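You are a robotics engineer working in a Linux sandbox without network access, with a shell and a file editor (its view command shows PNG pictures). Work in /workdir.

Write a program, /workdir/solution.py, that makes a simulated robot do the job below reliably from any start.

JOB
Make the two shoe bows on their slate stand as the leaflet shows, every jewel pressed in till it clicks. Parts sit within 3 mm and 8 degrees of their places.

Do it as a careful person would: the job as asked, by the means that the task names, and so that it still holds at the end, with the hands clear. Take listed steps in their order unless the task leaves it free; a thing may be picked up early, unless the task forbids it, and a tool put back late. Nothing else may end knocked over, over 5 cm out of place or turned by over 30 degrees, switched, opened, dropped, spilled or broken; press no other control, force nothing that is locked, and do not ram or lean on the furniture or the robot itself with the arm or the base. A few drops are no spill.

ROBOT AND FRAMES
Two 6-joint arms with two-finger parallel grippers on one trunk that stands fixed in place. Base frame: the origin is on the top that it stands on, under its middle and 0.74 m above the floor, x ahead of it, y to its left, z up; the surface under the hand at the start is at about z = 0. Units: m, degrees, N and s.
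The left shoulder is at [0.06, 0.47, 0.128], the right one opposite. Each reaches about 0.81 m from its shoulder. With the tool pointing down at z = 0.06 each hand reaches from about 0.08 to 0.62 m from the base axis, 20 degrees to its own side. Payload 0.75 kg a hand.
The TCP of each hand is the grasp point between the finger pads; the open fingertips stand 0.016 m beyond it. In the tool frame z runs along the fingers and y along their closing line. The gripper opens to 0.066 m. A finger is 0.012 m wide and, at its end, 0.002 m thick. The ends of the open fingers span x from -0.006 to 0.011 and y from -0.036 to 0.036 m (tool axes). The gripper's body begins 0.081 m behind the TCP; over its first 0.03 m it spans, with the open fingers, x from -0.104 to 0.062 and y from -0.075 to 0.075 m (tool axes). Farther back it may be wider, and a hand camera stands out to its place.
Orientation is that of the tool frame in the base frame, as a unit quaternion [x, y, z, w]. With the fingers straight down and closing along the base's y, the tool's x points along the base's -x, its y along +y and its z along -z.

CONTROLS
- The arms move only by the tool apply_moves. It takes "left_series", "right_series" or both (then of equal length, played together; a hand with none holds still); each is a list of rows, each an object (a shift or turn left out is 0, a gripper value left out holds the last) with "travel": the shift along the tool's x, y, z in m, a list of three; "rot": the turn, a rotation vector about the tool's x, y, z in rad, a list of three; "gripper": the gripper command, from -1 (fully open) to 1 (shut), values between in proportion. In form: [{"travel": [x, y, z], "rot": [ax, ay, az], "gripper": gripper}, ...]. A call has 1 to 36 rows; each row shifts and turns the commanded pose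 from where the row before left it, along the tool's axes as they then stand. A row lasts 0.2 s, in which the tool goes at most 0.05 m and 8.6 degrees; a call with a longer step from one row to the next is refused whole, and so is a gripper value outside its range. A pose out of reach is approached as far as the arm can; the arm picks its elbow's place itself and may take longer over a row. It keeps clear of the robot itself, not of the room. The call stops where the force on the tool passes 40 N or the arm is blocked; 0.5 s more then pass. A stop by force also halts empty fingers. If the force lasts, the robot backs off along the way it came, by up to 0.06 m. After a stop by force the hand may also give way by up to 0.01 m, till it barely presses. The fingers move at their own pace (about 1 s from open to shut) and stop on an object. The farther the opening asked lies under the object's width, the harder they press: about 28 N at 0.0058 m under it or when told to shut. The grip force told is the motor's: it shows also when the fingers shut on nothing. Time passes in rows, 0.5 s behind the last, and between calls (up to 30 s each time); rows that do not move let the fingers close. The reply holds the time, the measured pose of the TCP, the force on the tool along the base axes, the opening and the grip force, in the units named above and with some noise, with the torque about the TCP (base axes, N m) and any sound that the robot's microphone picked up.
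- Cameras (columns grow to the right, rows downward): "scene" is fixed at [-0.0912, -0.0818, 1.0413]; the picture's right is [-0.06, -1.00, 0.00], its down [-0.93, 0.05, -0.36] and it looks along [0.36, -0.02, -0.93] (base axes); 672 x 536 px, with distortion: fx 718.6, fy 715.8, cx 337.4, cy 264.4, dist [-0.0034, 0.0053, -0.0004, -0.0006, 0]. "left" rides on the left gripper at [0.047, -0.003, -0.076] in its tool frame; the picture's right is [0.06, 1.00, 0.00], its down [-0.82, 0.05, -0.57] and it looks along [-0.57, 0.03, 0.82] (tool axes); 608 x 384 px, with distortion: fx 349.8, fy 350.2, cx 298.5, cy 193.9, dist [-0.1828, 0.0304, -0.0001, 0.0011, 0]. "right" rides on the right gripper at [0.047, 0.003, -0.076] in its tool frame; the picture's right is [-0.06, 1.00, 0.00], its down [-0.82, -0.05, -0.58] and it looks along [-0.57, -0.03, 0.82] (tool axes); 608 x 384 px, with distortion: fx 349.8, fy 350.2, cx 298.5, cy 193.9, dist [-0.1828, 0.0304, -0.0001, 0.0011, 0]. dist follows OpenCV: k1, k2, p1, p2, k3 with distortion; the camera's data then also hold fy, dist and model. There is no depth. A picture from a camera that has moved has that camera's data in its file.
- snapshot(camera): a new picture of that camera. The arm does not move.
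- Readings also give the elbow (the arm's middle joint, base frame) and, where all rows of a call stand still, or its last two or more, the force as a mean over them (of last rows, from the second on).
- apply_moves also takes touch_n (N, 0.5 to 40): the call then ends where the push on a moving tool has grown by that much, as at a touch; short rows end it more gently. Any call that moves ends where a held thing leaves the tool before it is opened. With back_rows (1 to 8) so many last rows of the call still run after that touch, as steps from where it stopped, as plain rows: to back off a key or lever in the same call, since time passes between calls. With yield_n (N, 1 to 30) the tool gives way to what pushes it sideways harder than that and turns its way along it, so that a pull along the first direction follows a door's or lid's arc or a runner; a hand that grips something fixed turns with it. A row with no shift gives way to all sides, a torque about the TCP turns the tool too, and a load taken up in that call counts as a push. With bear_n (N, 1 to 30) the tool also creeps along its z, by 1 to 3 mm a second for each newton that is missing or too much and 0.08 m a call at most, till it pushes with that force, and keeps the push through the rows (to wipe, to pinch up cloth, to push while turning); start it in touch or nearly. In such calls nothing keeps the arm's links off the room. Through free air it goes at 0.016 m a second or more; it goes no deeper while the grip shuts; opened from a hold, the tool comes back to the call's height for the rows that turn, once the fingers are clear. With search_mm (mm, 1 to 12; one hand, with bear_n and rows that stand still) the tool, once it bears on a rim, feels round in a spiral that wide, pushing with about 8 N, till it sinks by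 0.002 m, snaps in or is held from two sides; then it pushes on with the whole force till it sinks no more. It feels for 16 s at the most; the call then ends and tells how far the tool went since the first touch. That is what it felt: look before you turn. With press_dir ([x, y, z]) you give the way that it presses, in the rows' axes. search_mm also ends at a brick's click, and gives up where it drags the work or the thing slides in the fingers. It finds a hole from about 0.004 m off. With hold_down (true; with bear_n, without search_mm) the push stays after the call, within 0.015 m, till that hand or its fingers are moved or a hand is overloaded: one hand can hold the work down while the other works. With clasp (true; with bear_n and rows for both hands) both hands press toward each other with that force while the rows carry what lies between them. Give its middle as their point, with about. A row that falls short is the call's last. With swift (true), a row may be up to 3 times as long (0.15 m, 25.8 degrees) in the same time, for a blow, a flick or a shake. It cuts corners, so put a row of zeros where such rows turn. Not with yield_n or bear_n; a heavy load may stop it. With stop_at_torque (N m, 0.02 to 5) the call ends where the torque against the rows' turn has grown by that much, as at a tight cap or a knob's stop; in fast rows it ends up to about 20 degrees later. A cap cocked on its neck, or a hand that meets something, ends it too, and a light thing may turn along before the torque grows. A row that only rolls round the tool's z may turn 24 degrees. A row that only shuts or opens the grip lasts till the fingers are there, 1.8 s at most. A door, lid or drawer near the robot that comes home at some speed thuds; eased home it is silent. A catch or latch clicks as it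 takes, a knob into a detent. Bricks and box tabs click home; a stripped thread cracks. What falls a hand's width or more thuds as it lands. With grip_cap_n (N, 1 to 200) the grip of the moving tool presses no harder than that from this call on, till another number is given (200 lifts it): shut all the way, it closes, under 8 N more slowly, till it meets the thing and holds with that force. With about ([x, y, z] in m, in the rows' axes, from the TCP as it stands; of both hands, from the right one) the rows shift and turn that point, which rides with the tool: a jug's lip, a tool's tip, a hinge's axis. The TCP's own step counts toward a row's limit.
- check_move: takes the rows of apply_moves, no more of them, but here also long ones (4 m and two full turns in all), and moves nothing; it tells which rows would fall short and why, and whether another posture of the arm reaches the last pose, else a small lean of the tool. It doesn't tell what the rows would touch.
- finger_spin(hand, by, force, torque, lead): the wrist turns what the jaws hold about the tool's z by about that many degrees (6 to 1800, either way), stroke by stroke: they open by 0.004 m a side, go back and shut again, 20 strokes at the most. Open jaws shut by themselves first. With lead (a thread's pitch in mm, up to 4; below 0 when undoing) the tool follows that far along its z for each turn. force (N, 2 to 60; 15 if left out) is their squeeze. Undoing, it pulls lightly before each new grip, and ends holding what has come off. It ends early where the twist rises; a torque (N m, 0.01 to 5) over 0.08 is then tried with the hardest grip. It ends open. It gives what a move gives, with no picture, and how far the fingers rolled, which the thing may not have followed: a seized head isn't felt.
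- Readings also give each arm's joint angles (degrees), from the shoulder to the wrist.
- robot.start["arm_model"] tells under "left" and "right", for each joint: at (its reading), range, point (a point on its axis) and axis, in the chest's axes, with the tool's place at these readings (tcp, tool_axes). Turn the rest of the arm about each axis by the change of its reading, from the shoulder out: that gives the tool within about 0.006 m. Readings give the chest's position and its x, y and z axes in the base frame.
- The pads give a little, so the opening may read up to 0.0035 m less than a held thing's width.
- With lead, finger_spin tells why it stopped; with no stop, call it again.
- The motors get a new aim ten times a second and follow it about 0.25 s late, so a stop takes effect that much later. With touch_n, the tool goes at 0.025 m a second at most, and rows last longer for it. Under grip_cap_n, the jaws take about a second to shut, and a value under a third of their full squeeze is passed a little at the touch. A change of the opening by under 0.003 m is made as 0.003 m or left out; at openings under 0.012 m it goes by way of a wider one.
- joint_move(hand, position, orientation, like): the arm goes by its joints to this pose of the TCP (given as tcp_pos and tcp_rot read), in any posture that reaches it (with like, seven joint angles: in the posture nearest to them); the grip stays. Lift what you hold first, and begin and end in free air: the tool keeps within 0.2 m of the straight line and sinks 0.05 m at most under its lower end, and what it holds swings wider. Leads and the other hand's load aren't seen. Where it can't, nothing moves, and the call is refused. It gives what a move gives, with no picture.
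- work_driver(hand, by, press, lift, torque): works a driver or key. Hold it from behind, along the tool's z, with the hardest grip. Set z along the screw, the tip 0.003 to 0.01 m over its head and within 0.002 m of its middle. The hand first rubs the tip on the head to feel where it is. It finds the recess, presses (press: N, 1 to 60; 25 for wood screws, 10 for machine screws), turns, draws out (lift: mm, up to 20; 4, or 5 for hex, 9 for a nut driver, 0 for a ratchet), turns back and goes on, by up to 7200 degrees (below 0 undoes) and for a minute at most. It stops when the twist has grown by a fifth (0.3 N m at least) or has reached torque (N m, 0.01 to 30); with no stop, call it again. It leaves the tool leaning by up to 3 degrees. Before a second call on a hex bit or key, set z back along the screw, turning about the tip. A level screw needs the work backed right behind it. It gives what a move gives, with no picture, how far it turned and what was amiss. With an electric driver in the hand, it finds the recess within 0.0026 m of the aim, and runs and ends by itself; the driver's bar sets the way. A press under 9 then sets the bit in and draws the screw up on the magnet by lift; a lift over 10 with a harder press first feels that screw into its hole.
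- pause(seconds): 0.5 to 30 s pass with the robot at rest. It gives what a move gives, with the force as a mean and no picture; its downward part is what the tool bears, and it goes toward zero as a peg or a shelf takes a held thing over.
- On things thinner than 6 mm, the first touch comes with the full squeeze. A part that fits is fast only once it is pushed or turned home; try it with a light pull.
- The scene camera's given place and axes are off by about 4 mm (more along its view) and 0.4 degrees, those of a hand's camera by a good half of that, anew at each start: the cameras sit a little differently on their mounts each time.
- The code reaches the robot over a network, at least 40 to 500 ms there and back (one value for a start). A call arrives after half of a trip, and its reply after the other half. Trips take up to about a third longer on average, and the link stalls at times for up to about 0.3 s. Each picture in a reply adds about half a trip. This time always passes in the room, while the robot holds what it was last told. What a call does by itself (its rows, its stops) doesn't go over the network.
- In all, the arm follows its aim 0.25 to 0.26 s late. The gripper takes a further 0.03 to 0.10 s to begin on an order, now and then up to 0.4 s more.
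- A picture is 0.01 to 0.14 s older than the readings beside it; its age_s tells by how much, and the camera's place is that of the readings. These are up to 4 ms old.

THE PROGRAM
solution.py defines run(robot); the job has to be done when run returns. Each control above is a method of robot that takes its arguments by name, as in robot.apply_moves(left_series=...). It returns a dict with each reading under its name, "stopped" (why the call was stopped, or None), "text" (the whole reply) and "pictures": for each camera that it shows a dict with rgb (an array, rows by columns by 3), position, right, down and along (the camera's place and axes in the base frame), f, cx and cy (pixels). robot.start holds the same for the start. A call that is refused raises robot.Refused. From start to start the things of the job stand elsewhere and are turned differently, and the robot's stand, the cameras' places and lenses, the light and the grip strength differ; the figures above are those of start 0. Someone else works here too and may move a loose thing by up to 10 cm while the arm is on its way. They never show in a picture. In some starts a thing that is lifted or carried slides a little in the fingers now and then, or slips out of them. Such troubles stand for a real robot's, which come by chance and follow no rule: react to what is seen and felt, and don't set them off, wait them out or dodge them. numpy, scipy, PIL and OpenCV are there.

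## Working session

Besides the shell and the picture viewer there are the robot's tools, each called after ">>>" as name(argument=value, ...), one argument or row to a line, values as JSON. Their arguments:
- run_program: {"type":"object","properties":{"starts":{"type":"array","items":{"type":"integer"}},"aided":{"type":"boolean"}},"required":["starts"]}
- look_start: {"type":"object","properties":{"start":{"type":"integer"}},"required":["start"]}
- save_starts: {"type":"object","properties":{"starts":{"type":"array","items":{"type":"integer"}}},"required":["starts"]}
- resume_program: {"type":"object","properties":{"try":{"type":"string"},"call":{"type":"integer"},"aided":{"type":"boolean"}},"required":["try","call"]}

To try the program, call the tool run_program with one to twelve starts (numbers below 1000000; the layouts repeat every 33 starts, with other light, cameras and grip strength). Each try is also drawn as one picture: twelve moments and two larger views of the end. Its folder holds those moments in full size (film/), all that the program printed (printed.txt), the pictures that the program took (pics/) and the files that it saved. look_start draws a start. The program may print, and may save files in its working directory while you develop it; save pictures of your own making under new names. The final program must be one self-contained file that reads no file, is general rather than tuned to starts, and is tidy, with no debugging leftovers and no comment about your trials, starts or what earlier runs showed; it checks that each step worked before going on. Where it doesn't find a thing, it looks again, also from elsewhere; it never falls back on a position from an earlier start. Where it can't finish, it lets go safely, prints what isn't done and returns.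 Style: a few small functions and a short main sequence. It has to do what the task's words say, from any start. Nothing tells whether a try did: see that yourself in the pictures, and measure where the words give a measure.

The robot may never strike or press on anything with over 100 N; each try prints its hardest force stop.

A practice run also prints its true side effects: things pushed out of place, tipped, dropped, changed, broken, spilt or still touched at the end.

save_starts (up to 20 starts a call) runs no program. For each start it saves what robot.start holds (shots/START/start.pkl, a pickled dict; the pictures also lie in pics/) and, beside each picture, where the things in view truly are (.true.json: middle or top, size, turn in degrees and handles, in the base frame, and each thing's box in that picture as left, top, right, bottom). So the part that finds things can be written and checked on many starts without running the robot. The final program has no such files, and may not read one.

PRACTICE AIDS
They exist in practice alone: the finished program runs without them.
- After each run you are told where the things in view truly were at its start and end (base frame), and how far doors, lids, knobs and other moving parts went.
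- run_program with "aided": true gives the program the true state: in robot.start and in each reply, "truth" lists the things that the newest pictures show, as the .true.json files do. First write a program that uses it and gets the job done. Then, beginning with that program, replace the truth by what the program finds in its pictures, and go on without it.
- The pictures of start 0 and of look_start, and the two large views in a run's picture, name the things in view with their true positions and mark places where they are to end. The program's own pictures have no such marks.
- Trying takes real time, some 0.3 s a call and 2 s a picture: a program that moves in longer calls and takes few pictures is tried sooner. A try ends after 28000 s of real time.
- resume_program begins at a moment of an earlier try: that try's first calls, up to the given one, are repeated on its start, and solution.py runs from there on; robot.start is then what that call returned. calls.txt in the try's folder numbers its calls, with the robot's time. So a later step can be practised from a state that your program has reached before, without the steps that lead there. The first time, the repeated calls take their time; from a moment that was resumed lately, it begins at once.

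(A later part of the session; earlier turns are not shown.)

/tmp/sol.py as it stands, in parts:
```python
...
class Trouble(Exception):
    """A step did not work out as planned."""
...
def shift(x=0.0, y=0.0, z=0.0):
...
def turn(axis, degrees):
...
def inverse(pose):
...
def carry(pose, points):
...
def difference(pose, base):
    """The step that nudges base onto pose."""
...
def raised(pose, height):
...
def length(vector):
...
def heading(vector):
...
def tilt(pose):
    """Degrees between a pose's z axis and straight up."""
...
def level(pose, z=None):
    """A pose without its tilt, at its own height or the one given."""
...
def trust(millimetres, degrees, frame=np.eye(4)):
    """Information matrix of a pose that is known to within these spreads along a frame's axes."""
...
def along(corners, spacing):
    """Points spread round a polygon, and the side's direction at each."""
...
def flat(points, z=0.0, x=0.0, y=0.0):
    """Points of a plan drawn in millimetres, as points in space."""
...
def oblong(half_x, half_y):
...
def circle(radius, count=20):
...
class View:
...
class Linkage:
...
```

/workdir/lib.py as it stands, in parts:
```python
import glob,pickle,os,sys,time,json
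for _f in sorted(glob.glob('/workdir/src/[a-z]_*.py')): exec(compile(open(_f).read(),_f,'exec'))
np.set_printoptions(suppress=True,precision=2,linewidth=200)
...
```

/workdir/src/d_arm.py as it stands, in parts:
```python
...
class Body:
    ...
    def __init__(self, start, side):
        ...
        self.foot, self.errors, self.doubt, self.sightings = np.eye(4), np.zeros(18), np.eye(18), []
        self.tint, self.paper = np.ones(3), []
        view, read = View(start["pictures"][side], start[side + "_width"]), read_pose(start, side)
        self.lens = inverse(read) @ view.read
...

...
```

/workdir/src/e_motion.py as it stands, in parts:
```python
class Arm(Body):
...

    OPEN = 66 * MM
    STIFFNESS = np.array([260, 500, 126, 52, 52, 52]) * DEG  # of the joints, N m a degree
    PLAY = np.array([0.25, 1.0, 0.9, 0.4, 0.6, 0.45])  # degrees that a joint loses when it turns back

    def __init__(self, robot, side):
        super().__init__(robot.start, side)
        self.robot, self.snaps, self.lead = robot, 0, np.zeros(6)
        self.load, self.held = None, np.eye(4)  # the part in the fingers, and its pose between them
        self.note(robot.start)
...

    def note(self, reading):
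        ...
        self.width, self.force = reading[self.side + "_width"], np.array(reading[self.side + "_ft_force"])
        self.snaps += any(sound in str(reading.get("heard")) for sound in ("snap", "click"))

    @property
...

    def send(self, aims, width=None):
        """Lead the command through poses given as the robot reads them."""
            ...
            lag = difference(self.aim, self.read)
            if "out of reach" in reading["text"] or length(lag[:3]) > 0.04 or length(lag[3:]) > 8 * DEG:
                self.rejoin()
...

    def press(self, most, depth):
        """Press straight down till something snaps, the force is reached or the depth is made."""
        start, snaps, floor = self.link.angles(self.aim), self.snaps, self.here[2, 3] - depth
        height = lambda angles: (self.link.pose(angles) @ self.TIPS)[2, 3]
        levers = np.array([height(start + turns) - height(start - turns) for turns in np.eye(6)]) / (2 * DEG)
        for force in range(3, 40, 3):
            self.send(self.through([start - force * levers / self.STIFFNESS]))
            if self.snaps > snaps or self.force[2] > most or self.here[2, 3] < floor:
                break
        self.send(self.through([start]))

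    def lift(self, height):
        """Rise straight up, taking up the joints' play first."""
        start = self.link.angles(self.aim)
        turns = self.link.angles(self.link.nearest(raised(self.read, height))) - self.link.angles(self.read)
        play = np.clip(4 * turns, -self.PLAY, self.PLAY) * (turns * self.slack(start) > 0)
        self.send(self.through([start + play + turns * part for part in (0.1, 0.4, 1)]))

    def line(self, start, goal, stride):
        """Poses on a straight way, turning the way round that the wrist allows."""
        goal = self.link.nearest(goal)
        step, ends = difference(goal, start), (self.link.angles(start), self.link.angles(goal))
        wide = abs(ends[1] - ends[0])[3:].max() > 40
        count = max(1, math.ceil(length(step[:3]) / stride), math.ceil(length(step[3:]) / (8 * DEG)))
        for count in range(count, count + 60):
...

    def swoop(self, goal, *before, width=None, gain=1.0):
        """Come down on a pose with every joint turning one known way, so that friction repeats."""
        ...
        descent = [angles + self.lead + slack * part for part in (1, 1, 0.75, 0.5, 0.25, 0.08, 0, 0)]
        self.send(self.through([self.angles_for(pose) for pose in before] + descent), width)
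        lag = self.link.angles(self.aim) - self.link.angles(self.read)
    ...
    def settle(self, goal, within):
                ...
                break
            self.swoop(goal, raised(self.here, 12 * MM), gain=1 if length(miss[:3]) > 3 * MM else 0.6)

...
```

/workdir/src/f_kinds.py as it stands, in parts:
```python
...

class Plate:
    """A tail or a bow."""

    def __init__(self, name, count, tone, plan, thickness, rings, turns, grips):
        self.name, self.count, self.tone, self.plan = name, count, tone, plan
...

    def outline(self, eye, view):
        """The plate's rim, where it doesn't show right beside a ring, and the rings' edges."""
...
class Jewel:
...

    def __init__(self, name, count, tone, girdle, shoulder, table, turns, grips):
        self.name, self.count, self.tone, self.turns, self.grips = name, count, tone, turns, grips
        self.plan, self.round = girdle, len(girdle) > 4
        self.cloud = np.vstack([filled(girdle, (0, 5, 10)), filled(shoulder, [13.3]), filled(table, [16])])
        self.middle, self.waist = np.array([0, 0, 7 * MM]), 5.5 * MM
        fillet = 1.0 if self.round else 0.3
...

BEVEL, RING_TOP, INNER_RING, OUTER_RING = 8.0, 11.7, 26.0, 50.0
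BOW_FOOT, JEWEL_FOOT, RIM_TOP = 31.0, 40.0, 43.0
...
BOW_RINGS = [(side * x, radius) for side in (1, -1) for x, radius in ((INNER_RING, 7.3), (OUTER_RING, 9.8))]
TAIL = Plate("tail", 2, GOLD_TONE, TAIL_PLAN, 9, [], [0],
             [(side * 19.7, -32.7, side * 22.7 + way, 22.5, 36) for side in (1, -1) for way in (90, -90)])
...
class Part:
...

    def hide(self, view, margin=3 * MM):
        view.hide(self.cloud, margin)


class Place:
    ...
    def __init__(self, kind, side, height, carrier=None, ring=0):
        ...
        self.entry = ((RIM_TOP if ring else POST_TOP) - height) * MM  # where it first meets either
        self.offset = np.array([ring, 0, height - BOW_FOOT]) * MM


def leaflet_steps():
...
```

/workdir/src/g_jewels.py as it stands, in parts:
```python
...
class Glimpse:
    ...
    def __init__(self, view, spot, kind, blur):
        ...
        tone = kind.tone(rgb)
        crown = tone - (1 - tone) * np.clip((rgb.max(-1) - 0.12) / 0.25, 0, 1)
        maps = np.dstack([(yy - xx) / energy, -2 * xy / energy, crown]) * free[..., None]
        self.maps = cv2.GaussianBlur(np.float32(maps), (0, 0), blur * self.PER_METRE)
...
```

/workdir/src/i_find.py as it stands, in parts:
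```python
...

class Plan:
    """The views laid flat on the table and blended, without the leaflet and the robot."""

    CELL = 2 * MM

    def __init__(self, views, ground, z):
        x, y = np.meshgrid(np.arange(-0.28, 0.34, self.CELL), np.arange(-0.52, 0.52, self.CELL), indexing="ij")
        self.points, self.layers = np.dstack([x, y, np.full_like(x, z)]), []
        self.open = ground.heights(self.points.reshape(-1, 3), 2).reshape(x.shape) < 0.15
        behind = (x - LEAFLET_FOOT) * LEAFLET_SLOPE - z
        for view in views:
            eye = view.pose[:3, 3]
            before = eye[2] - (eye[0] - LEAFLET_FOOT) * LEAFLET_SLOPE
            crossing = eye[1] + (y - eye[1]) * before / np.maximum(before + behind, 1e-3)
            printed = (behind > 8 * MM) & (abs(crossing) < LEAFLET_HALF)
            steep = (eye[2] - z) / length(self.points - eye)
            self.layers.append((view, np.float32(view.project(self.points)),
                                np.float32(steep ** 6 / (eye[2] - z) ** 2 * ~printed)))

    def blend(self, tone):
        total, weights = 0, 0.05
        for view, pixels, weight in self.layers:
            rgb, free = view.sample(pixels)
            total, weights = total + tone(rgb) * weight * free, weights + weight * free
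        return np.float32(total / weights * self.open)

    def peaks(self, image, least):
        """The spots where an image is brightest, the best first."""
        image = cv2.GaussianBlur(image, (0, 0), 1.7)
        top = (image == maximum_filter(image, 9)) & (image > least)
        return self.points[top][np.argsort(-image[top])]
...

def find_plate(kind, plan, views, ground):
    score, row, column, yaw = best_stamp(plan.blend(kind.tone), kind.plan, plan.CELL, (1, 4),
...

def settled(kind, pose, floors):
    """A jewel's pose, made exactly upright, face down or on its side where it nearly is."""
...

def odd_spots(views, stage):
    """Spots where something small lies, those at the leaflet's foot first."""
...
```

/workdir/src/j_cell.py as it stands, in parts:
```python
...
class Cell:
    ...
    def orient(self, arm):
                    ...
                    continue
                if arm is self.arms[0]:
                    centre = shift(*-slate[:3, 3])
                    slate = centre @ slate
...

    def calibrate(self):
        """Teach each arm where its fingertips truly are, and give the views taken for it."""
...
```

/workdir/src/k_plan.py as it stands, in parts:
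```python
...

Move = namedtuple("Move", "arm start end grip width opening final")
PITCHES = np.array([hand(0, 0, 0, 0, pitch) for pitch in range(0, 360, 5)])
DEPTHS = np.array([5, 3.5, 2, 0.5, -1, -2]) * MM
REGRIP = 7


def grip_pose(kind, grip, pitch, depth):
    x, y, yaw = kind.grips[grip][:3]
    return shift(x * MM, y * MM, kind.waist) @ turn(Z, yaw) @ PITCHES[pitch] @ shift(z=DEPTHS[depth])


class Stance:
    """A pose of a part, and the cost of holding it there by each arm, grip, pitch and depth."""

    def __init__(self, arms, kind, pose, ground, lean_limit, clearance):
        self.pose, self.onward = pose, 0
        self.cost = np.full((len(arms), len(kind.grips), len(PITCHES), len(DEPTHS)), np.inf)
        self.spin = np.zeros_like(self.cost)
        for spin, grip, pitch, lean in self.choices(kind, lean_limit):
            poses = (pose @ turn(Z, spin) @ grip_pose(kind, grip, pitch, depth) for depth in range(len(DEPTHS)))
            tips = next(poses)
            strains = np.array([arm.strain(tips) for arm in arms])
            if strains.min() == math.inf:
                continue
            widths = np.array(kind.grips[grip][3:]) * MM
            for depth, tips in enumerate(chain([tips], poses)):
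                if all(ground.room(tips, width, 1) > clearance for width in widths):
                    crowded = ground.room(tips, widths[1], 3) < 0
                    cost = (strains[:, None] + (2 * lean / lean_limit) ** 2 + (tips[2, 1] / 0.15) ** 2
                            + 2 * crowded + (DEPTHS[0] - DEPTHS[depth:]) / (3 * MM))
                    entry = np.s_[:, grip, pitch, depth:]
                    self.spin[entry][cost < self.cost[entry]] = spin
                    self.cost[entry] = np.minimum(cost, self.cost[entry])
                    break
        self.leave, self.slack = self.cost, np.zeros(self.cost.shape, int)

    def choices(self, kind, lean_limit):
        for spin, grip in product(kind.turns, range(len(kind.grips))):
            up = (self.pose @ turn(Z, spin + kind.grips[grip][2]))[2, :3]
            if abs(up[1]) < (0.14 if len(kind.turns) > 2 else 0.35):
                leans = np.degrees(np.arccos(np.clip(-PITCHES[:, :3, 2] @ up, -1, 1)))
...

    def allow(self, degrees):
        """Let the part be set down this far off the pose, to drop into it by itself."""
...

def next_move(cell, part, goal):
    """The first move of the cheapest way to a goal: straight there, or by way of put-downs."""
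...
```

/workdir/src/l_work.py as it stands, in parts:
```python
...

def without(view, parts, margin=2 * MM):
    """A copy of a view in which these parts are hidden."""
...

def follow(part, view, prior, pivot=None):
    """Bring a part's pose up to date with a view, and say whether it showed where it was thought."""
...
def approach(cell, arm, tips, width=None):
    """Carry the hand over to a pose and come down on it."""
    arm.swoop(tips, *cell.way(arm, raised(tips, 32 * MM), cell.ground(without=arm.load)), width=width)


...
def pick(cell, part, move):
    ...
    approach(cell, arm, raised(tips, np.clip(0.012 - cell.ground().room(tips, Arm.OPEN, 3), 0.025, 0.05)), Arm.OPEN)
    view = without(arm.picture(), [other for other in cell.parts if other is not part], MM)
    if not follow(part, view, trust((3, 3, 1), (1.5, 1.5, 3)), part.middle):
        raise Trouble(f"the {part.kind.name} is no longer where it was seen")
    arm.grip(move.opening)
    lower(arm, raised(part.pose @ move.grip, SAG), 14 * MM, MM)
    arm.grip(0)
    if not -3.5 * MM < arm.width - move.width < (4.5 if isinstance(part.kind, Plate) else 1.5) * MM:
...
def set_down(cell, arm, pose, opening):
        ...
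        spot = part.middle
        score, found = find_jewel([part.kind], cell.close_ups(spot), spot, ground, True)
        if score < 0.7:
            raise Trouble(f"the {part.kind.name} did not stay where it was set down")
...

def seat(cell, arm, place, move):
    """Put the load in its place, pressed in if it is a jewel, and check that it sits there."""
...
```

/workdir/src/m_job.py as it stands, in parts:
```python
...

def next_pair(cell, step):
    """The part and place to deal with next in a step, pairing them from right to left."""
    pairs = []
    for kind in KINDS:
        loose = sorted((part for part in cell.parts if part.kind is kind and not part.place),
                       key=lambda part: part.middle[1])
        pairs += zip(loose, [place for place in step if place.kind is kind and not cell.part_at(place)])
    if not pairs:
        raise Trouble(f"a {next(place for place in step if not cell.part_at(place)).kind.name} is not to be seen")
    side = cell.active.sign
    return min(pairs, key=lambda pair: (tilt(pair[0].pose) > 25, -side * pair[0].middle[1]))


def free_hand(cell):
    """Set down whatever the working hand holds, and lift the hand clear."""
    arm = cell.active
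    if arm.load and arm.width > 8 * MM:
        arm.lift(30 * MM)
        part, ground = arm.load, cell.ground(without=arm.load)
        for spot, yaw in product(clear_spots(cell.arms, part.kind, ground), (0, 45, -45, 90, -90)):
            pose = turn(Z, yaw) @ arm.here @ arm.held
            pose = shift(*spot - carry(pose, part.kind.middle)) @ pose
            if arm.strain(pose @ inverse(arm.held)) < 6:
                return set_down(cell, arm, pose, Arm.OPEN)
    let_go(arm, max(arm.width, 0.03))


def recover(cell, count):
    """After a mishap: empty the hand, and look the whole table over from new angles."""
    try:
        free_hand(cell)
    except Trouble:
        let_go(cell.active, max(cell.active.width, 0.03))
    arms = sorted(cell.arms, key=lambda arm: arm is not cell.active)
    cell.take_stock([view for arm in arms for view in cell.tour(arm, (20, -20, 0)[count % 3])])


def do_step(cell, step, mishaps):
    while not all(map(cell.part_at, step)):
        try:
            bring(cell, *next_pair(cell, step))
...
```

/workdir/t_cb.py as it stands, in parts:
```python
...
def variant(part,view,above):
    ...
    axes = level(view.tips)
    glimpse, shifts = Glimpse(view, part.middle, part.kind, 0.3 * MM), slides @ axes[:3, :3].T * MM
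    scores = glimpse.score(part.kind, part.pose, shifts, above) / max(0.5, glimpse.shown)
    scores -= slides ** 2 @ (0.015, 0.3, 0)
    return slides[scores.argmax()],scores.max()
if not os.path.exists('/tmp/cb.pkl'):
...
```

```bash
cd /workdir; rm -rf /tmp/src_bak_019; cp -r src /tmp/src_bak_019; cat > /tmp/ed.py <<'P'
def sub(f,a,b,n=1):
    p='/workdir/'+(f if '.' in f else 'src/'+f+'.py');s=open(p).read()
    assert s.count(a)>=1 and (n==0 or s.count(a)==n),(f,s.count(a),a[:60])
    open(p,'w').write(s.replace(a,b))
def between(f,a,b,new):
    """replace from the start of a up to the start of b (or the end)"""
    p='/workdir/'+(f if '.' in f else 'src/'+f+'.py');s=open(p).read()
    assert s.count(a)==1,(f,s.count(a),a)
    i=s.index(a);j=len(s) if b is None else s.index(b,i+1)
    open(p,'w').write(s[:i]+new+s[j:])
P
cp /tmp/ed.py /workdir/ed.py; python3 - <<'P'
from ed import *
# ---- arm
sub('e_motion','[260, 500, 126, 52, 52, 52]','[260, 340, 245, 52, 95, 52]')
sub('e_motion','''        self.robot, self.snaps, self.lead = robot, 0, np.zeros(6)
''','''        self.robot, self.lead = robot, np.zeros(6)
        self.snaps, self.pops = 0, []  # how many jewels were heard going home, and where coming loose
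''')
sub('e_motion','''        self.snaps += any(sound in str(reading.get("heard")) for sound in ("snap", "click"))
''','''        heard = str(reading.get("heard"))
        self.snaps += "snap" in heard or "click" in heard
        if "pop" in heard:
            self.pops.append(self.here[:3, 3])
        if "left the tool" in str(reading.get("stopped")):
            self.load = None
''')
sub('e_motion','def send(self, aims, width=None):','def send(self, aims, width=None, give=0.04):')
sub('e_motion','length(lag[:3]) > 0.04 or','length(lag[:3]) > give or')
between('e_motion','    def press(self','    def line(','''    def press(self, most, depth):
        """Press straight down till something snaps, the force is reached or the depth is made."""
        start, snaps, floor = self.link.angles(self.aim), self.snaps, self.here[2, 3] - depth
        spot = lambda angles: (self.link.pose(angles) @ self.TIPS)[:3, 3]
        levers = np.array([spot(start + turns) - spot(start - turns) for turns in np.eye(6)]) / (2 * DEG)
        before, push = self.force, np.zeros(3)
        for _ in range(14):
            push += 3 * Z + (before - self.force) * (0.6, 0.6, 0)
            self.send(self.through([start - levers @ push / self.STIFFNESS]), give=0.1)
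            if self.snaps > snaps or self.force[2] > most or self.here[2, 3] < floor:
                break
        self.send(self.through([start]))

    def rise(self, height):
        """Postures that take the hand straight up, taking up the joints' play first."""
        start = self.link.angles(self.aim)
        turns = self.link.angles(self.link.nearest(raised(self.read, height))) - self.link.angles(self.read)
        play = np.clip(4 * turns, -self.PLAY, self.PLAY) * (turns * self.slack(start) > 0)
        return [start + play + turns * part for part in (0.1, 0.4, 1, 1)]

    def lift(self, height):
        self.send(self.through(self.rise(height)))

''')
sub('e_motion','def swoop(self, goal, *before, width=None, gain=1.0):','def swoop(self, goal, before, width=None, gain=1.0):')
sub('e_motion','self.through([self.angles_for(pose) for pose in before] + descent)','self.through([*before, *descent])')
sub('e_motion','self.swoop(goal, raised(self.here, 12 * MM), gain','self.swoop(goal, self.rise(np.clip(miss[2] + 24 * MM, 6 * MM, 30 * MM)), gain')
# ---- kinds
sub('f_kinds','''class Plate:
    """A tail or a bow."""
''','''class Grip:
    """A way to take a part: where the pads meet it, how wide it is there, and at which turns."""

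    def __init__(self, spot, yaw, width, turns, roll=0, makeshift=False):
        self.frame = shift(*np.multiply(spot, MM)) @ turn(Z, yaw) @ turn(X, roll)
        self.width, self.turns, self.makeshift = width * MM, turns, makeshift


class Plate:
    """A tail or a bow."""
''')
between('f_kinds','    def __init__(self, name, count, tone, plan, thickness','    def outline(self','''    def __init__(self, name, count, tone, plan, rings, grips):
        self.name, self.count, self.tone, self.plan = name, count, tone, plan
        self.rings, self.grips, self.turns = rings, grips, grips[0].turns
        self.rim = along(flat(plan, BEVEL), 2.5 * MM)
        self.circles = [along(flat(circle(radius)[::way], RING_TOP, x), 3 * MM)
                        for x, inner in rings for radius, way in ((inner, 1), (inner + 2, -1))]
        self.cloud = np.vstack([filled(plan, (0, PLATE_TOP))]
                               + [flat(circle(inner + 1, 60), RING_TOP, x) for x, inner in rings])
        self.middle = self.cloud.mean(0)

''')
sub('f_kinds','''    def __init__(self, name, count, tone, girdle, shoulder, table, turns, grips):
        self.name, self.count, self.tone, self.turns, self.grips = name, count, tone, turns, grips
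        self.plan, self.round = girdle, len(girdle) > 4
''','''    def __init__(self, name, count, tone, girdle, shoulder, table, grips):
        self.name, self.count, self.tone, self.turns = name, count, tone, grips[0].turns
        self.grips = grips + [Grip((0, 0, 8), 0, 16, [0], roll, makeshift=True) for roll in (90, -90)]
        self.round = len(girdle) > 4
''')
sub('f_kinds','self.middle, self.waist = np.array([0, 0, 7 * MM]), 5.5 * MM','self.middle = np.array([0, 0, 7 * MM])')
sub('f_kinds','BEVEL, RING_TOP, INNER_RING, OUTER_RING = 8.0, 11.7, 26.0, 50.0','BEVEL, PLATE_TOP, RING_TOP, INNER_RING, OUTER_RING = 8.0, 9.0, 11.7, 26.0, 50.0')
between('f_kinds','TAIL = Plate(','KINDS = ','''TAIL_GRIPS = [Grip((side * 19.7, -32.7, 4.5), side * 22.7 + way, 22.5, [0])
              for side in (1, -1) for way in (90, -90)]
BOW_GRIPS = [Grip((x, 0, 4.5), 0, width, [0, 180], makeshift=x != 0)
             for x, width in ((0, 26), (51, 56.5), (-51, 56.5))]
TAIL = Plate("tail", 2, GOLD_TONE, TAIL_PLAN, [], TAIL_GRIPS)
RED = Plate("red bow", 1, colour(2, 18, 0.42), BOW_PLAN, BOW_RINGS, BOW_GRIPS)
BLUE = Plate("blue bow", 1, colour(220, 25, 0.44), BOW_PLAN, BOW_RINGS, BOW_GRIPS)
KNOT = Jewel("knot jewel", 2, colour(320, 28, 0.28), oblong(11, 14), oblong(8.8, 11.8), oblong(5.8, 8.8),
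             [Grip((0, 0, 5.5), yaw, width, [0, 180]) for yaw, width in ((0, 28), (90, 22))])
GREEN, YELLOW = (Jewel(name, 4, tone, circle(radius), circle(0.82 * radius), circle(0.52 * radius),
                       [Grip((0, 0, 5.5), 0, 2 * radius, range(0, 360, 15))])
                 for name, tone, radius in (("green jewel", colour(140, 40, 0.35), 7),
                                            ("yellow jewel", GOLD_TONE, 9.5)))
''')
sub('f_kinds','''    def hide(self, view, margin=3 * MM):
        view.hide(self.cloud, margin)
''','''    def lies_at(self, pose):
        return any(length(carry(pose @ turn(Z, spin), self.kind.cloud) - self.cloud).mean() < 5 * MM
                   for spin in self.kind.turns) and length((self.pose - pose)[:3, 3]) < 3.5 * MM


def without(view, parts, margin=2 * MM):
    """A copy of a view in which these parts are hidden."""
    view = copy(view)
    for part in parts:
        view.hide(part.cloud, margin)
    return view
''')
sub('f_kinds','''        self.offset = np.array([ring, 0, height - BOW_FOOT]) * MM
''','''        self.offset = np.array([ring, 0, height - BOW_FOOT]) * MM
        self.clicked = False
''')
sub('g_jewels','''        crown = tone - (1 - tone) * np.clip((rgb.max(-1) - 0.12) / 0.25, 0, 1)
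''','''        glare = rgb.min(-1) * view.grey > 235
        crown = tone - (1 - tone) * np.clip((rgb.max(-1) - 0.12) / 0.25, 0, 1) * ~glare
''')
# ---- finding
between('i_find','class Plan:','    def peaks(','''class Plan:
    """The views laid flat this far over the stage and blended, without the leaflet and the robot."""

    CELL = 2 * MM

    def __init__(self, views, stage, over):
        x, y = np.meshgrid(np.arange(-0.28, 0.34, self.CELL), np.arange(-0.52, 0.52, self.CELL), indexing="ij")
        heights = stage.heights(np.c_[x.ravel(), y.ravel()], 0).reshape(x.shape)
        self.open = maximum_filter(heights, 5) < 0.15
        self.floor = np.where((x < LEAFLET_FOOT) & self.open, heights, 0).clip(BOARD_TOP * MM)
        z = cv2.GaussianBlur(self.floor, (0, 0), 1) + over
        self.points, self.layers = np.dstack([x, y, z]), []
        behind = (x - LEAFLET_FOOT) * LEAFLET_SLOPE - z
        for view in views:
            eye = view.pose[:3, 3]
            before = eye[2] - (eye[0] - LEAFLET_FOOT) * LEAFLET_SLOPE
            crossing = eye[1] + (y - eye[1]) * before / np.maximum(before + behind, 1e-3)
            printed = (behind > 8 * MM) & (abs(crossing) < LEAFLET_HALF)
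            steep = (eye[2] - z) / length(self.points - eye)
            self.layers.append((view, np.float32(view.project(self.points)),
                                np.float32(steep ** 6 / (eye[2] - z) ** 2 * ~printed)))

    def blend(self, tone, hidden):
        total, weights = 0, 0.05
        for view, pixels, weight in self.layers:
            rgb, free = without(view, hidden, 3 * MM).sample(pixels)
            total, weights = total + tone(rgb) * weight * free, weights + weight * free
        return np.float32(total / weights * self.open)

''')
between('i_find','def find_plate(','def settled(','''def find_plate(kind, plan, known, ground):
    """A plate that is not known yet, lying flat or leaning on something, if there is one."""
    twins = [part for part in known if part.kind is kind]
    score, row, column, yaw = best_stamp(plan.blend(kind.tone, twins), kind.plan, plan.CELL, (1, 4),
                                         range(0, 360 // len(kind.turns), 6))
    if score < 0.3:
        return None
    lying = shift(*plan.points[row, column, :2]) @ turn(Z, yaw)
    pivot, fits = shift(*kind.middle), []
    views = nearest_views([view for view, *_ in plan.layers], plan.points[row, column], 5)
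    views = [without(view, twins) for view in views]
    for lean, way in [(0, X), *product((12, 24), flat(circle(1, 8)) / MM)]:
        pose = lying @ pivot @ turn(way, lean) @ inverse(pivot)
        cloud = carry(pose, kind.cloud)
        pose = raised(pose, np.percentile(ground.heights(cloud, 0) - cloud[:, 2], 93))
        fits.append(Fit(kind.outline, views, pose, trust(5, 6), (9, 6, 4, 3), carry(pose, kind.middle)))
    fit = max(fits, key=lambda fit: fit.matched * (1.05 if fit is fits[0] else 1))
    return Part(kind, fit.pose) if fit.share > 0.4 else None


''')
between('i_find','def odd_spots(',None,'''def odd_spots(plan, known):
    """Spots beside the slate where something small lies, those at the leaflet's foot first."""
    odd = plan.blend(oddness, known)
    spots = plan.peaks(odd - median_filter(odd, (21, 1)), 0.04)
    spots = spots[spots[:, 0] < LEAFLET_FOOT + 0.03][:24]
    return sorted(spots, key=lambda spot: abs(spot[0] - LEAFLET_FOOT) > 0.02)


def strange_spots(plan, known):
    """Spots on the slate, and on the plates there, that do not have the colour they should have."""
    def strange(rgb):
        dark = np.clip((0.6 - rgb.max(-1)) / 0.15, 0, 1) * np.clip((0.2 - np.ptp(rgb, axis=-1)) / 0.1, 0, 1)
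        due = np.select([plan.floor > 0.036, plan.floor > 0.027, plan.floor > 0.015],
                        [RED.tone(rgb) + BLUE.tone(rgb), TAIL.tone(rgb) + dark, dark], 1)
        return np.clip(1 - due, 0, 1)

    image = plan.blend(strange, [part for part in known if isinstance(part.kind, Jewel)])
    return list(plan.peaks(cv2.morphologyEx(image, cv2.MORPH_OPEN, np.ones((3, 3))), 0.3)[:10])
''')
# ---- cell
sub('j_cell','''                if arm is self.arms[0]:
''','''                if not any(each.sightings for each in self.arms):
''')
between('j_cell','    def calibrate(self',None,'''    def teach(self, arm):
        """Teach an arm where its fingertips truly are, and give the views taken for it."""
        views = [self.orient(arm)]
        for view in self.tour(arm):
            views.append(view)
            arm.learn(view)
        arm.fit_mount(views)
        arm.adjust()
        arm.taught = True
        return map(arm.place, views)

    def survey(self, swing):
        """Views of the whole table by both arms."""
        arms = sorted(self.arms, key=lambda arm: arm is self.active)
        return [view for arm in arms for view in (self.tour(arm, swing) if arm.taught else self.teach(arm))]

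    def bare(self, view, spot, margin=2 * MM):
        """A view without the known parts that might hide what lies at a spot."""
        return without(view, [part for part in self.parts if part.middle[2] > spot[2] - 4 * MM
                              and length(part.middle - spot) > 9 * MM], margin)

    def close_ups(self, spot):
        """Three near views of a spot from different sides."""
        arm = self.nearer_arm(spot)
        return [view for yaw, pitch in CLOSE_UPS for view in self.look(arm, spot, 0.05, yaw * arm.sign, pitch)]

    def find_slate(self, views):
        """Find the slate anew, since it is loose too, and take what stands on it along."""
        old = level(self.slate, 0)
        guesses = [old] + [pose for _, pose in sorted(map(seek_slate, views), key=first)[-3:]]
        fit = max((Fit(slate_outline, nearest_views(views, guess[:3, 3], 8), guess,
                       trust((8, 8, 0.2), (0.1, 0.1, 3)), (12, 8, 5, 3)) for guess in guesses),
                  key=lambda fit: fit.matched)
        self.slate = level(fit.pose, 0) if fit.share > 0.4 else old
        for part in self.parts:
            part.pose = self.slate @ inverse(old) @ part.pose

    def jewel_near(self, kinds, views, spot, tipped):
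        """The jewel of these kinds that best explains the views of a spot, and its score."""
        views = [self.bare(view, spot) for view in nearest_views(views, spot, 3)]
        return find_jewel(kinds, views, spot, self.ground(), tipped)

    def take_stock(self, views):
        """Find all parts that are not in their places yet."""
        self.parts = [part for part in self.parts if part.place]
        stage, suspects = self.ground(), []
        plan = Plan(views, stage, 10 * MM)
        for kind in self.missing():
            if isinstance(kind, Plate):
                while kind in self.missing() and (part := find_plate(kind, plan, self.parts, self.ground())):
                    self.parts.append(part)
                continue
            for spot in plan.peaks(plan.blend(kind.tone, self.parts), 0.25)[:kind.count + 2]:
                if kind in self.missing() and self.vacant(spot):
                    score, part = self.jewel_near([kind], views, spot, False)
                    self.parts.append(part) if score > 0.8 and spot[2] < 0.025 else suspects.append(spot)
        if self.missing():
            plan = Plan(views, stage, 2 * MM)
            for spot in suspects + strange_spots(plan, self.parts) + odd_spots(plan, self.parts):
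                self.find_tipped(views, spot + 5 * MM * Z)

    def vacant(self, spot):
        return all(part.gap(spot) > 5 * MM for part in self.parts
                   if isinstance(part.kind, Jewel) or not part.place)

    def find_tipped(self, views, spot):
        """Look whether a missing jewel lies near a spot, whichever way up."""
        kinds = [kind for kind in self.missing() if isinstance(kind, Jewel)]
        if kinds and self.vacant(spot):
            score, part = self.jewel_near(kinds, views, spot, True)
            if score > 0.55:
                score, part = self.jewel_near(kinds, self.close_ups(part.middle), part.middle, True)
                if score > 0.7 and self.vacant(part.middle):
                    self.parts.append(part)
''')
sub('d_arm','        self.tint, self.paper = np.ones(3), []\n','        self.tint, self.paper, self.taught = np.ones(3), [], False\n')
# ---- planning
between('k_plan','Move = namedtuple','    def allow(','''Move = namedtuple("Move", "arm start end grip width opening final")
Style = namedtuple("Style", "makeshift lean roll spare margin clearance")
EASY = Style(makeshift=False, lean=55, roll=20, spare=15 * MM, margin=1, clearance=2 * MM)
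STYLES = [EASY, EASY._replace(makeshift=True), Style(True, 60, 30, 7 * MM, 0, MM),
          Style(True, 60, 37, 7 * MM, 0, -8 * MM)]
PITCHES = np.array([hand(0, 0, 0, 0, pitch) for pitch in range(0, 360, 5)])
DEPTHS = np.array([5, 3.5, 2, 0.5, -1, -2]) * MM
REGRIP = 7


def grip_pose(kind, grip, pitch, depth):
    return kind.grips[grip].frame @ PITCHES[pitch] @ shift(z=DEPTHS[depth])


class Stance:
    """A pose of a part, and the cost of holding it there by each arm, grip, pitch and depth."""

    def __init__(self, arms, kind, pose, ground, style):
        self.pose, self.onward = pose, 0
        self.cost = np.full((len(arms), len(kind.grips), len(PITCHES), len(DEPTHS)), np.inf)
        self.spin = np.zeros_like(self.cost)
        for spin, grip, pitch, lean in self.choices(kind, style):
            poses = (pose @ turn(Z, spin) @ grip_pose(kind, grip, pitch, depth) for depth in range(len(DEPTHS)))
            tips = next(poses)
            strains = np.array([arm.strain(tips) for arm in arms])
            if strains.min() == math.inf:
                continue
            widths = np.minimum(kind.grips[grip].width + np.array([0, style.spare]), Arm.OPEN)
            for depth, tips in enumerate(chain([tips], poses)):
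                if all(ground.room(tips, width, style.margin) > style.clearance for width in widths):
                    crowded = ground.room(tips, widths[1], 3) < 0
                    cost = (strains[:, None] + (2 * lean / style.lean) ** 2 + (tips[2, 1] / 0.15) ** 2
                            + 2 * crowded + (DEPTHS[0] - DEPTHS[depth:]) / (3 * MM))
                    entry = np.s_[:, grip, pitch, depth:]
                    self.spin[entry][cost < self.cost[entry]] = spin
                    self.cost[entry] = np.minimum(cost, self.cost[entry])
                    break
        self.leave, self.slack = self.cost, np.zeros(self.cost.shape, int)

    def choices(self, kind, style):
        for index, grip in enumerate(kind.grips):
            for spin in grip.turns if style.makeshift or not grip.makeshift else []:
                up = (self.pose @ turn(Z, spin) @ grip.frame)[2, :3]
                if abs(up[1]) < math.sin((style.roll - 12 * (len(grip.turns) > 2)) * DEG):
                    leans = np.degrees(np.arccos(np.clip(-PITCHES[:, :3, 2] @ up, -1, 1)))
                    for pitch in np.flatnonzero(leans <= style.lean):
                        yield spin, index, pitch, leans[pitch]

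''')
between('k_plan','def next_move(',None,'''def cheapest_end(arms, kind, start, final, ground, style):
    """Where best to take a part first: to its place, or to a spot where it gets a new grip."""
    jewel = isinstance(kind, Jewel)
    ends, spots = [final], clear_spots(arms, kind, ground)
    total = lambda end: (start.cost + end.leave).min() + end.onward
    best = [] if jewel and tilt(start.pose) > 1 else [final]
    for layer, (lean, slack) in enumerate([(0, 20), (90, 10), (180, 10)] if jewel else [(0, 0), (0, 0)], 1):
        if best and total(best[0]) < REGRIP * layer + 3:
            break
        onward = np.min([end.leave + end.onward for end in ends], axis=0)
        for pose in resting_poses(kind, lean, spots):
            ends.append(Stance(arms, kind, pose, ground, EASY._replace(makeshift=style.makeshift)))
            ends[-1].onward = REGRIP + (ends[-1].cost + onward).min()
            ends[-1].allow(slack)
            best = [min(best + ends[-1:], key=total)]
    return best[0] if best and total(best[0]) < math.inf else None


def next_move(cell, part, goal):
    """The first move on a part's way to a goal, with the roomiest grip that leads there."""
    kind, arms, ground = part.kind, cell.arms, cell.ground(without=part)
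    final = Stance(arms, kind, goal, ground,
                   EASY._replace(lean=22 if isinstance(kind, Jewel) else 26, clearance=2.3 * MM))
    for style in STYLES:
        start = Stance(arms, kind, part.pose, ground, style)
        if start.cost.min() < math.inf and (end := cheapest_end(arms, kind, start, final, ground, style)):
            break
    else:
        raise Trouble(f"no way is seen to bring the {kind.name} to its place")
    entry = arm, grip, pitch, depth = np.unravel_index((start.cost + end.leave).argmin(), start.cost.shape)
    let_go = arm, grip, (pitch + end.slack[entry]) % len(PITCHES), depth
    hold, width = grip_pose(kind, grip, pitch, depth), kind.grips[grip].width
    tips = end.pose @ turn(Z, end.spin[let_go]) @ grip_pose(kind, *let_go[1:])
    return Move(arms[arm], start.spin[entry], tips @ inverse(hold), hold, width,
                min(width + style.spare, Arm.OPEN), end is final)
''')
# ---- work
between('l_work','def without(view','def follow(part','')
between('l_work','    glimpse, shifts = Glimpse(view, part.middle, part.kind, 0.3','    scores -= slides','''    glimpse, shifts = Glimpse(view, part.middle, part.kind, 0.3 * MM), slides @ axes[:3, :3].T * MM
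    scores = glimpse.score(part.kind, part.pose, shifts - CROWN_SHIFT * axes[:3, 0],
                           9.9 * MM if part.kind.round else -1) / max(0.5, glimpse.shown)
''')
sub('l_work','def follow(part','CROWN_SHIFT = 0.7 * MM  # by which a crown shows farther from the camera than it is\n\n\ndef follow(part')
sub('l_work','''    arm.swoop(tips, *cell.way(arm, raised(tips, 32 * MM), cell.ground(without=arm.load)), width=width)
''','''    way = cell.way(arm, raised(tips, 32 * MM), cell.ground(without=arm.load))
    arm.swoop(tips, arm.rise(way[0][2, 3] - arm.here[2, 3])[:2] + [*map(arm.angles_for, way)], width)


def hover(cell, spot):
    """Bring a hand over a spot on the slate, open across the bows, and give its arm."""
    poses = [hand(*spot, heading(cell.slate[:, 0]) + yaw, pitch) for yaw in (90, -90) for pitch in (0, 10, -10, 20, -20)]
    arm, tips = min(product(cell.arms, poses), key=lambda way: way[0].strain(way[1]) + (5 * way[1][2, 0]) ** 2)
    cell.use(arm)
    approach(cell, arm, raised(tips, 30 * MM), Arm.OPEN)
    return arm
''')
sub('l_work','''    view = without(arm.picture(), [other for other in cell.parts if other is not part], MM)
    if not follow(part, view, trust((3, 3, 1), (1.5, 1.5, 3)), part.middle):
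''','''    if not follow(part, cell.bare(arm.picture(), part.middle, MM), trust((3, 3, 1), (1.5, 1.5, 3)), part.middle):
''')
sub('l_work','''    lower(arm, raised(part.pose @ move.grip, SAG), 14 * MM, MM)
''','''    tips = raised(part.pose @ move.grip, SAG)
    lower(arm, tips, np.clip(-cell.ground(without=part).room(tips, move.opening, 3), 0.014, 0.035), MM)
''')
sub('l_work','''        score, found = find_jewel([part.kind], cell.close_ups(spot), spot, ground, True)
''','''        score, found = find_jewel([part.kind], [cell.bare(view, spot) for view in cell.close_ups(spot)],
                                  spot, ground, True)
''')
between('l_work','def seat(',None,'''def insert(cell, arm, place, stand):
    """Try the load at its place, and then a little to each side, till it goes in."""
    plate = isinstance(place.kind, Plate)
    if not plate:
        feel_height(cell, arm, place, stand)
    for x, y in PROBES:
        align(cell, arm, place, shift(x * MM, y * MM) @ stand, 0.6 * MM)
        if (thread if plate else snap_in)(cell, arm, place):
            return
        arm.lift(8 * MM)
    raise Trouble(f"the {place.kind.name} does not go in")


def seat(cell, arm, place, move):
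    """Put the load in its place, pressed in if it is a jewel, and check that it sits there."""
    part = arm.load
    stand = shift(z=place.entry + 4 * MM) @ turn(Z, heading((inverse(cell.goal(place)) @ move.end)[:, 0]))
    approach(cell, arm, cell.goal(place) @ raised(stand, 12 * MM) @ inverse(arm.held))
    align(cell, arm, place, raised(stand, 12 * MM), 3 * MM)
    arm.snaps = 0
    try:
        insert(cell, arm, place, stand)
    except Trouble:
        if not (arm.snaps or arm.load and entered(cell, arm, place) > 2.2 * MM):
            raise
    part.pose = cell.goal(place)
    if arm.snaps:
        part.place, place.clicked = place, True
    let_go(arm, move.opening)
    arm.grip(Arm.OPEN)
    if not (part.place or confirm(cell, arm, part, place)):
        raise Trouble(f"the {part.kind.name} does not sit in its place")


def plate_sits(cell, arm, part, place):
    view, part.pose = arm.picture(), cell.goal(place)
    shown = follow(part, view, trust(2, (3, 3, 4)))
    miss = difference(part.pose, cell.goal(place))
    return (shown and length(miss[:3]) < 4 * MM and length(miss[3:5]) < 4 * DEG
            and (part.kind is TAIL or follow_post(cell, part, view)))


def jewel_sits(cell, arm, part, place):
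    """Whether a jewel stands in its place and clicks home under a push, unless it has before."""
    view, arm.snaps = arm.picture(), 0
    follow_place(cell, place, view)
    part.pose = cell.goal(place)
    if not follow(part, view, None) or length((part.pose - cell.goal(place))[:2, 3]) > 2.2 * MM:
        return False
    part.pose[:2, 3] = (part.pose + cell.goal(place))[:2, 3] / 2
    press_from_above(arm, part)
    place.clicked |= arm.snaps > 0
    return place.clicked


def confirm(cell, arm, part, place):
    """Count a part under the open hand as placed, if it proves to sit in its place."""
    if (plate_sits if isinstance(part.kind, Plate) else jewel_sits)(cell, arm, part, place):
        part.place = place
    return part.place is place


def bring(cell, part, place):
    """Take a part to its place, setting it down on the way as often as a new grip is needed."""
    if part.lies_at(cell.goal(place)) and confirm(cell, hover(cell, part.middle), part, place):
        return
    for _ in range(6):
        move = next_move(cell, part, cell.goal(place))
        pick(cell, part, move)
        place.clicked = False
        if move.final:
            return seat(cell, move.arm, place, move)
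        set_down(cell, move.arm, move.end, move.opening)
    raise Trouble(f"the {part.kind.name} does not come to lie as it should")
''')
between('m_job','def next_pair(',None,'''def next_pair(cell, step):
    """The part and place to deal with next in a step, pairing them from right to left."""
    pairs = []
    for kind in KINDS:
        loose = sorted((part for part in cell.parts if part.kind is kind and not part.place),
                       key=lambda part: part.middle[1])
        places = [place for place in step if place.kind is kind and not cell.part_at(place)]
        for part, place in product(loose, places):
            if part.lies_at(cell.goal(place)):
                return part, place
        pairs += zip(loose[::-1], places[::-1]) if len(loose) > len(places) else zip(loose, places)
    if not pairs:
        raise Trouble(f"a {next(place for place in step if not cell.part_at(place)).kind.name} is not to be seen")
    side = cell.active.sign
    return min(pairs, key=lambda pair: (pair[0].middle[2] < SLATE_TOP * MM, tilt(pair[0].pose) > 25,
                                        -side * pair[0].middle[1]))


def open_step(cell, steps):
    """The first step that is not done. Jewels near which a pop was heard count as loose."""
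    for arm in cell.arms:
        for spot, part in product(arm.pops, cell.parts):
            if isinstance(part.kind, Jewel) and part.gap(spot) < 30 * MM:
                part.place = None
        arm.pops.clear()
    return next((step for step in steps if not all(map(cell.part_at, step))), None)


def assemble(cell, steps):
    for _ in range(30):
        step = open_step(cell, steps)
        if not step:
            return
        bring(cell, *next_pair(cell, step))
    raise Trouble("the jewels keep coming loose")


def put_away(cell, arm):
    """Set the load down on a clear spot."""
    arm.lift(30 * MM)
    part = arm.load
    for spot, yaw in product(clear_spots(cell.arms, part.kind, cell.ground(without=part)), (0, 45, -45, 90, -90)):
        pose = turn(Z, yaw) @ arm.here @ arm.held
        pose = shift(*spot - carry(pose, part.kind.middle)) @ pose
        if arm.strain(pose @ inverse(arm.held)) < 6:
            return set_down(cell, arm, pose, Arm.OPEN)


def free_hand(cell):
    """Empty the working hand, and lift it clear."""
    arm = cell.active
    if arm.load and arm.width > 8 * MM:
        with suppress(Trouble):
            put_away(cell, arm)
    if arm.load or arm.here[2, 3] < 0.1:
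        let_go(arm, min(arm.width + 10 * MM, Arm.OPEN))


def look_round(cell, attempt):
    """Look the whole table over, from other angles each time, and find every part."""
    views = cell.survey((0, 20, -20)[attempt % 3])
    cell.find_slate(views)
    for bow in cell.parts:
        if bow.place and bow.kind in (RED, BLUE):
            for view in nearest_views(views, bow.middle, 2):
                follow_bow(cell, bow, view, bow.kind.middle)
    cell.take_stock(views)


def bow_angle(cell, bow):
    """Look how many degrees a bow stands askew on its post."""
    spot = bow.middle
    for view in cell.look(cell.nearer_arm(spot), spot, 0.09, 0, -10):
        if follow_slate(cell, view, bow.place.spot) and follow_bow(cell, bow, view, bow.kind.middle):
            return heading((inverse(cell.goal(bow.place)) @ bow.pose)[:, 0])
    raise Trouble(f"the {bow.kind.name} does not show on its post")


def straighten(cell, bow, angle):
    """Turn a bow back by an angle, by shutting the fingers round an outer jewel from one side."""
    outer = [part.place for part in cell.parts if part.kind is YELLOW and part.place.carrier is bow.place]
    place = max(outer, key=lambda place: abs(place.spot[1]))
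    arm = hover(cell, cell.goal(place)[:3, 3])
    follow_place(cell, place, arm.picture())
    tips = arm.here
    tips[:3, 3] = carry(bow.pose @ turn(Z, -angle - math.copysign(0.6, angle)), place.offset + 8 * MM * Z)
    arm.grip(40 * MM)
    lower(arm, tips, 14 * MM, 0.6 * MM)
    arm.grip(0)
    let_go(arm, 34 * MM)


def square_up(cell, bow):
    for _ in range(3):
        angle = bow_angle(cell, bow)
        if abs(angle) < 1.8:
            return
        straighten(cell, bow, angle)
''')
open('/workdir/src/z_main.py','w').write('''def do_job(cell, steps, attempt):
    free_hand(cell)
    look_round(cell, attempt)
    assemble(cell, steps)
    for place in steps[1]:
        square_up(cell, cell.part_at(place))
        assemble(cell, steps)


def run(robot):
    cell, steps = Cell(robot), leaflet_steps()
    for attempt in range(ATTEMPTS):
        try:
            do_job(cell, steps, attempt)
            print("Both bows stand on the slate, and every jewel has clicked home.")
            break
        except Trouble as trouble:
            print(f"Trouble: {trouble}.")
    else:
        left = [place.kind.name for step in steps for place in step if not cell.part_at(place)]
        print(f"Not done: {', '.join(left) or 'setting the bows square'}.")
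    with suppress(Trouble):
        free_hand(cell)
    with suppress(Trouble):
        cell.rest(cell.active)
''')
sub('m_job','def next_pair(','ATTEMPTS = 14\n\n\ndef next_pair(')
sub('m_job','zip(loose[::-1], places[::-1]) if len(loose) > len(places) else zip(loose, places)','zip(loose, places)')
P
grep -n "waist\|\.hide(\|calibrate" src/*.py; cat t_f.py | head -40
```

```text
src/f_kinds.py:139:        view.hide(part.cloud, margin)
from ds import *
def tkind(t): return KNOT if 'knot' in t['name'] else (GREEN if t['size'][0]<.016 else YELLOW) if 'round' in t['name'] else TAIL if 'tail' in t['name'] else (BLUE if t['centre'][1]>0 else RED) if 'glitter' in t['name'] else None
for n in ALL:
    D=load(n);V=[v for v in D['V'] if v.tag!='odd'];t0=time.time();G=Ground(list(D['B'].values()),np.eye(4),[]);pl=Plan(V,G,.02);out=[];parts=[]
    def add(p):
        parts.append(p)
        for v in V: v.hide(carry(p.pose,p.kind.cloud),3*MM)
    def near(kind,c): return min([t for t in D['T'] if tkind(t) is kind],key=lambda t:length(t['centre']-c))
    for kind in KINDS[:3]:
        for _ in range(kind.count):
            p=find_plate(kind,pl,V,G)
            if p is None: out.append('MISS '+kind.name);continue
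            c=carry(p.pose,np.array([0,-.0235*(kind is TAIL),kind.thickness/2+.001*(kind is not TAIL)]));t=near(kind,c);add(p)
            out.append('%s%s y%.0f t%.0f/%d'%(kind.name[0],((c-t['centre'])/MM).round().astype(int),(heading(p.pose[:,0])-t['yaw']+90)%180-90,tilt(p.pose),t['tilt']))
    print(n,*out,'%.1fs'%(time.time()-t0));out=[]
    for kind in []:
        for sp in pl.peaks(pl.blend(kind.tone),.25)[:kind.count+2]:
            s,pose=seek_jewel(kind,nearest_views(V,sp,3),sp,floors_near(sp,G),7.5*MM,False);c=carry(pose,Z*.008);t=near(kind,c)
            out.append('%s%.2f:%.0f%s'%(kind.name[0],s,length(c-t['centre'])/MM,'/T%d'%t['tilt'] if t['tilt'] else ''))
            if s>.9: add(Part(kind,pose))
    print('   ',*out,'%.1fs'%(time.time()-t0))
```

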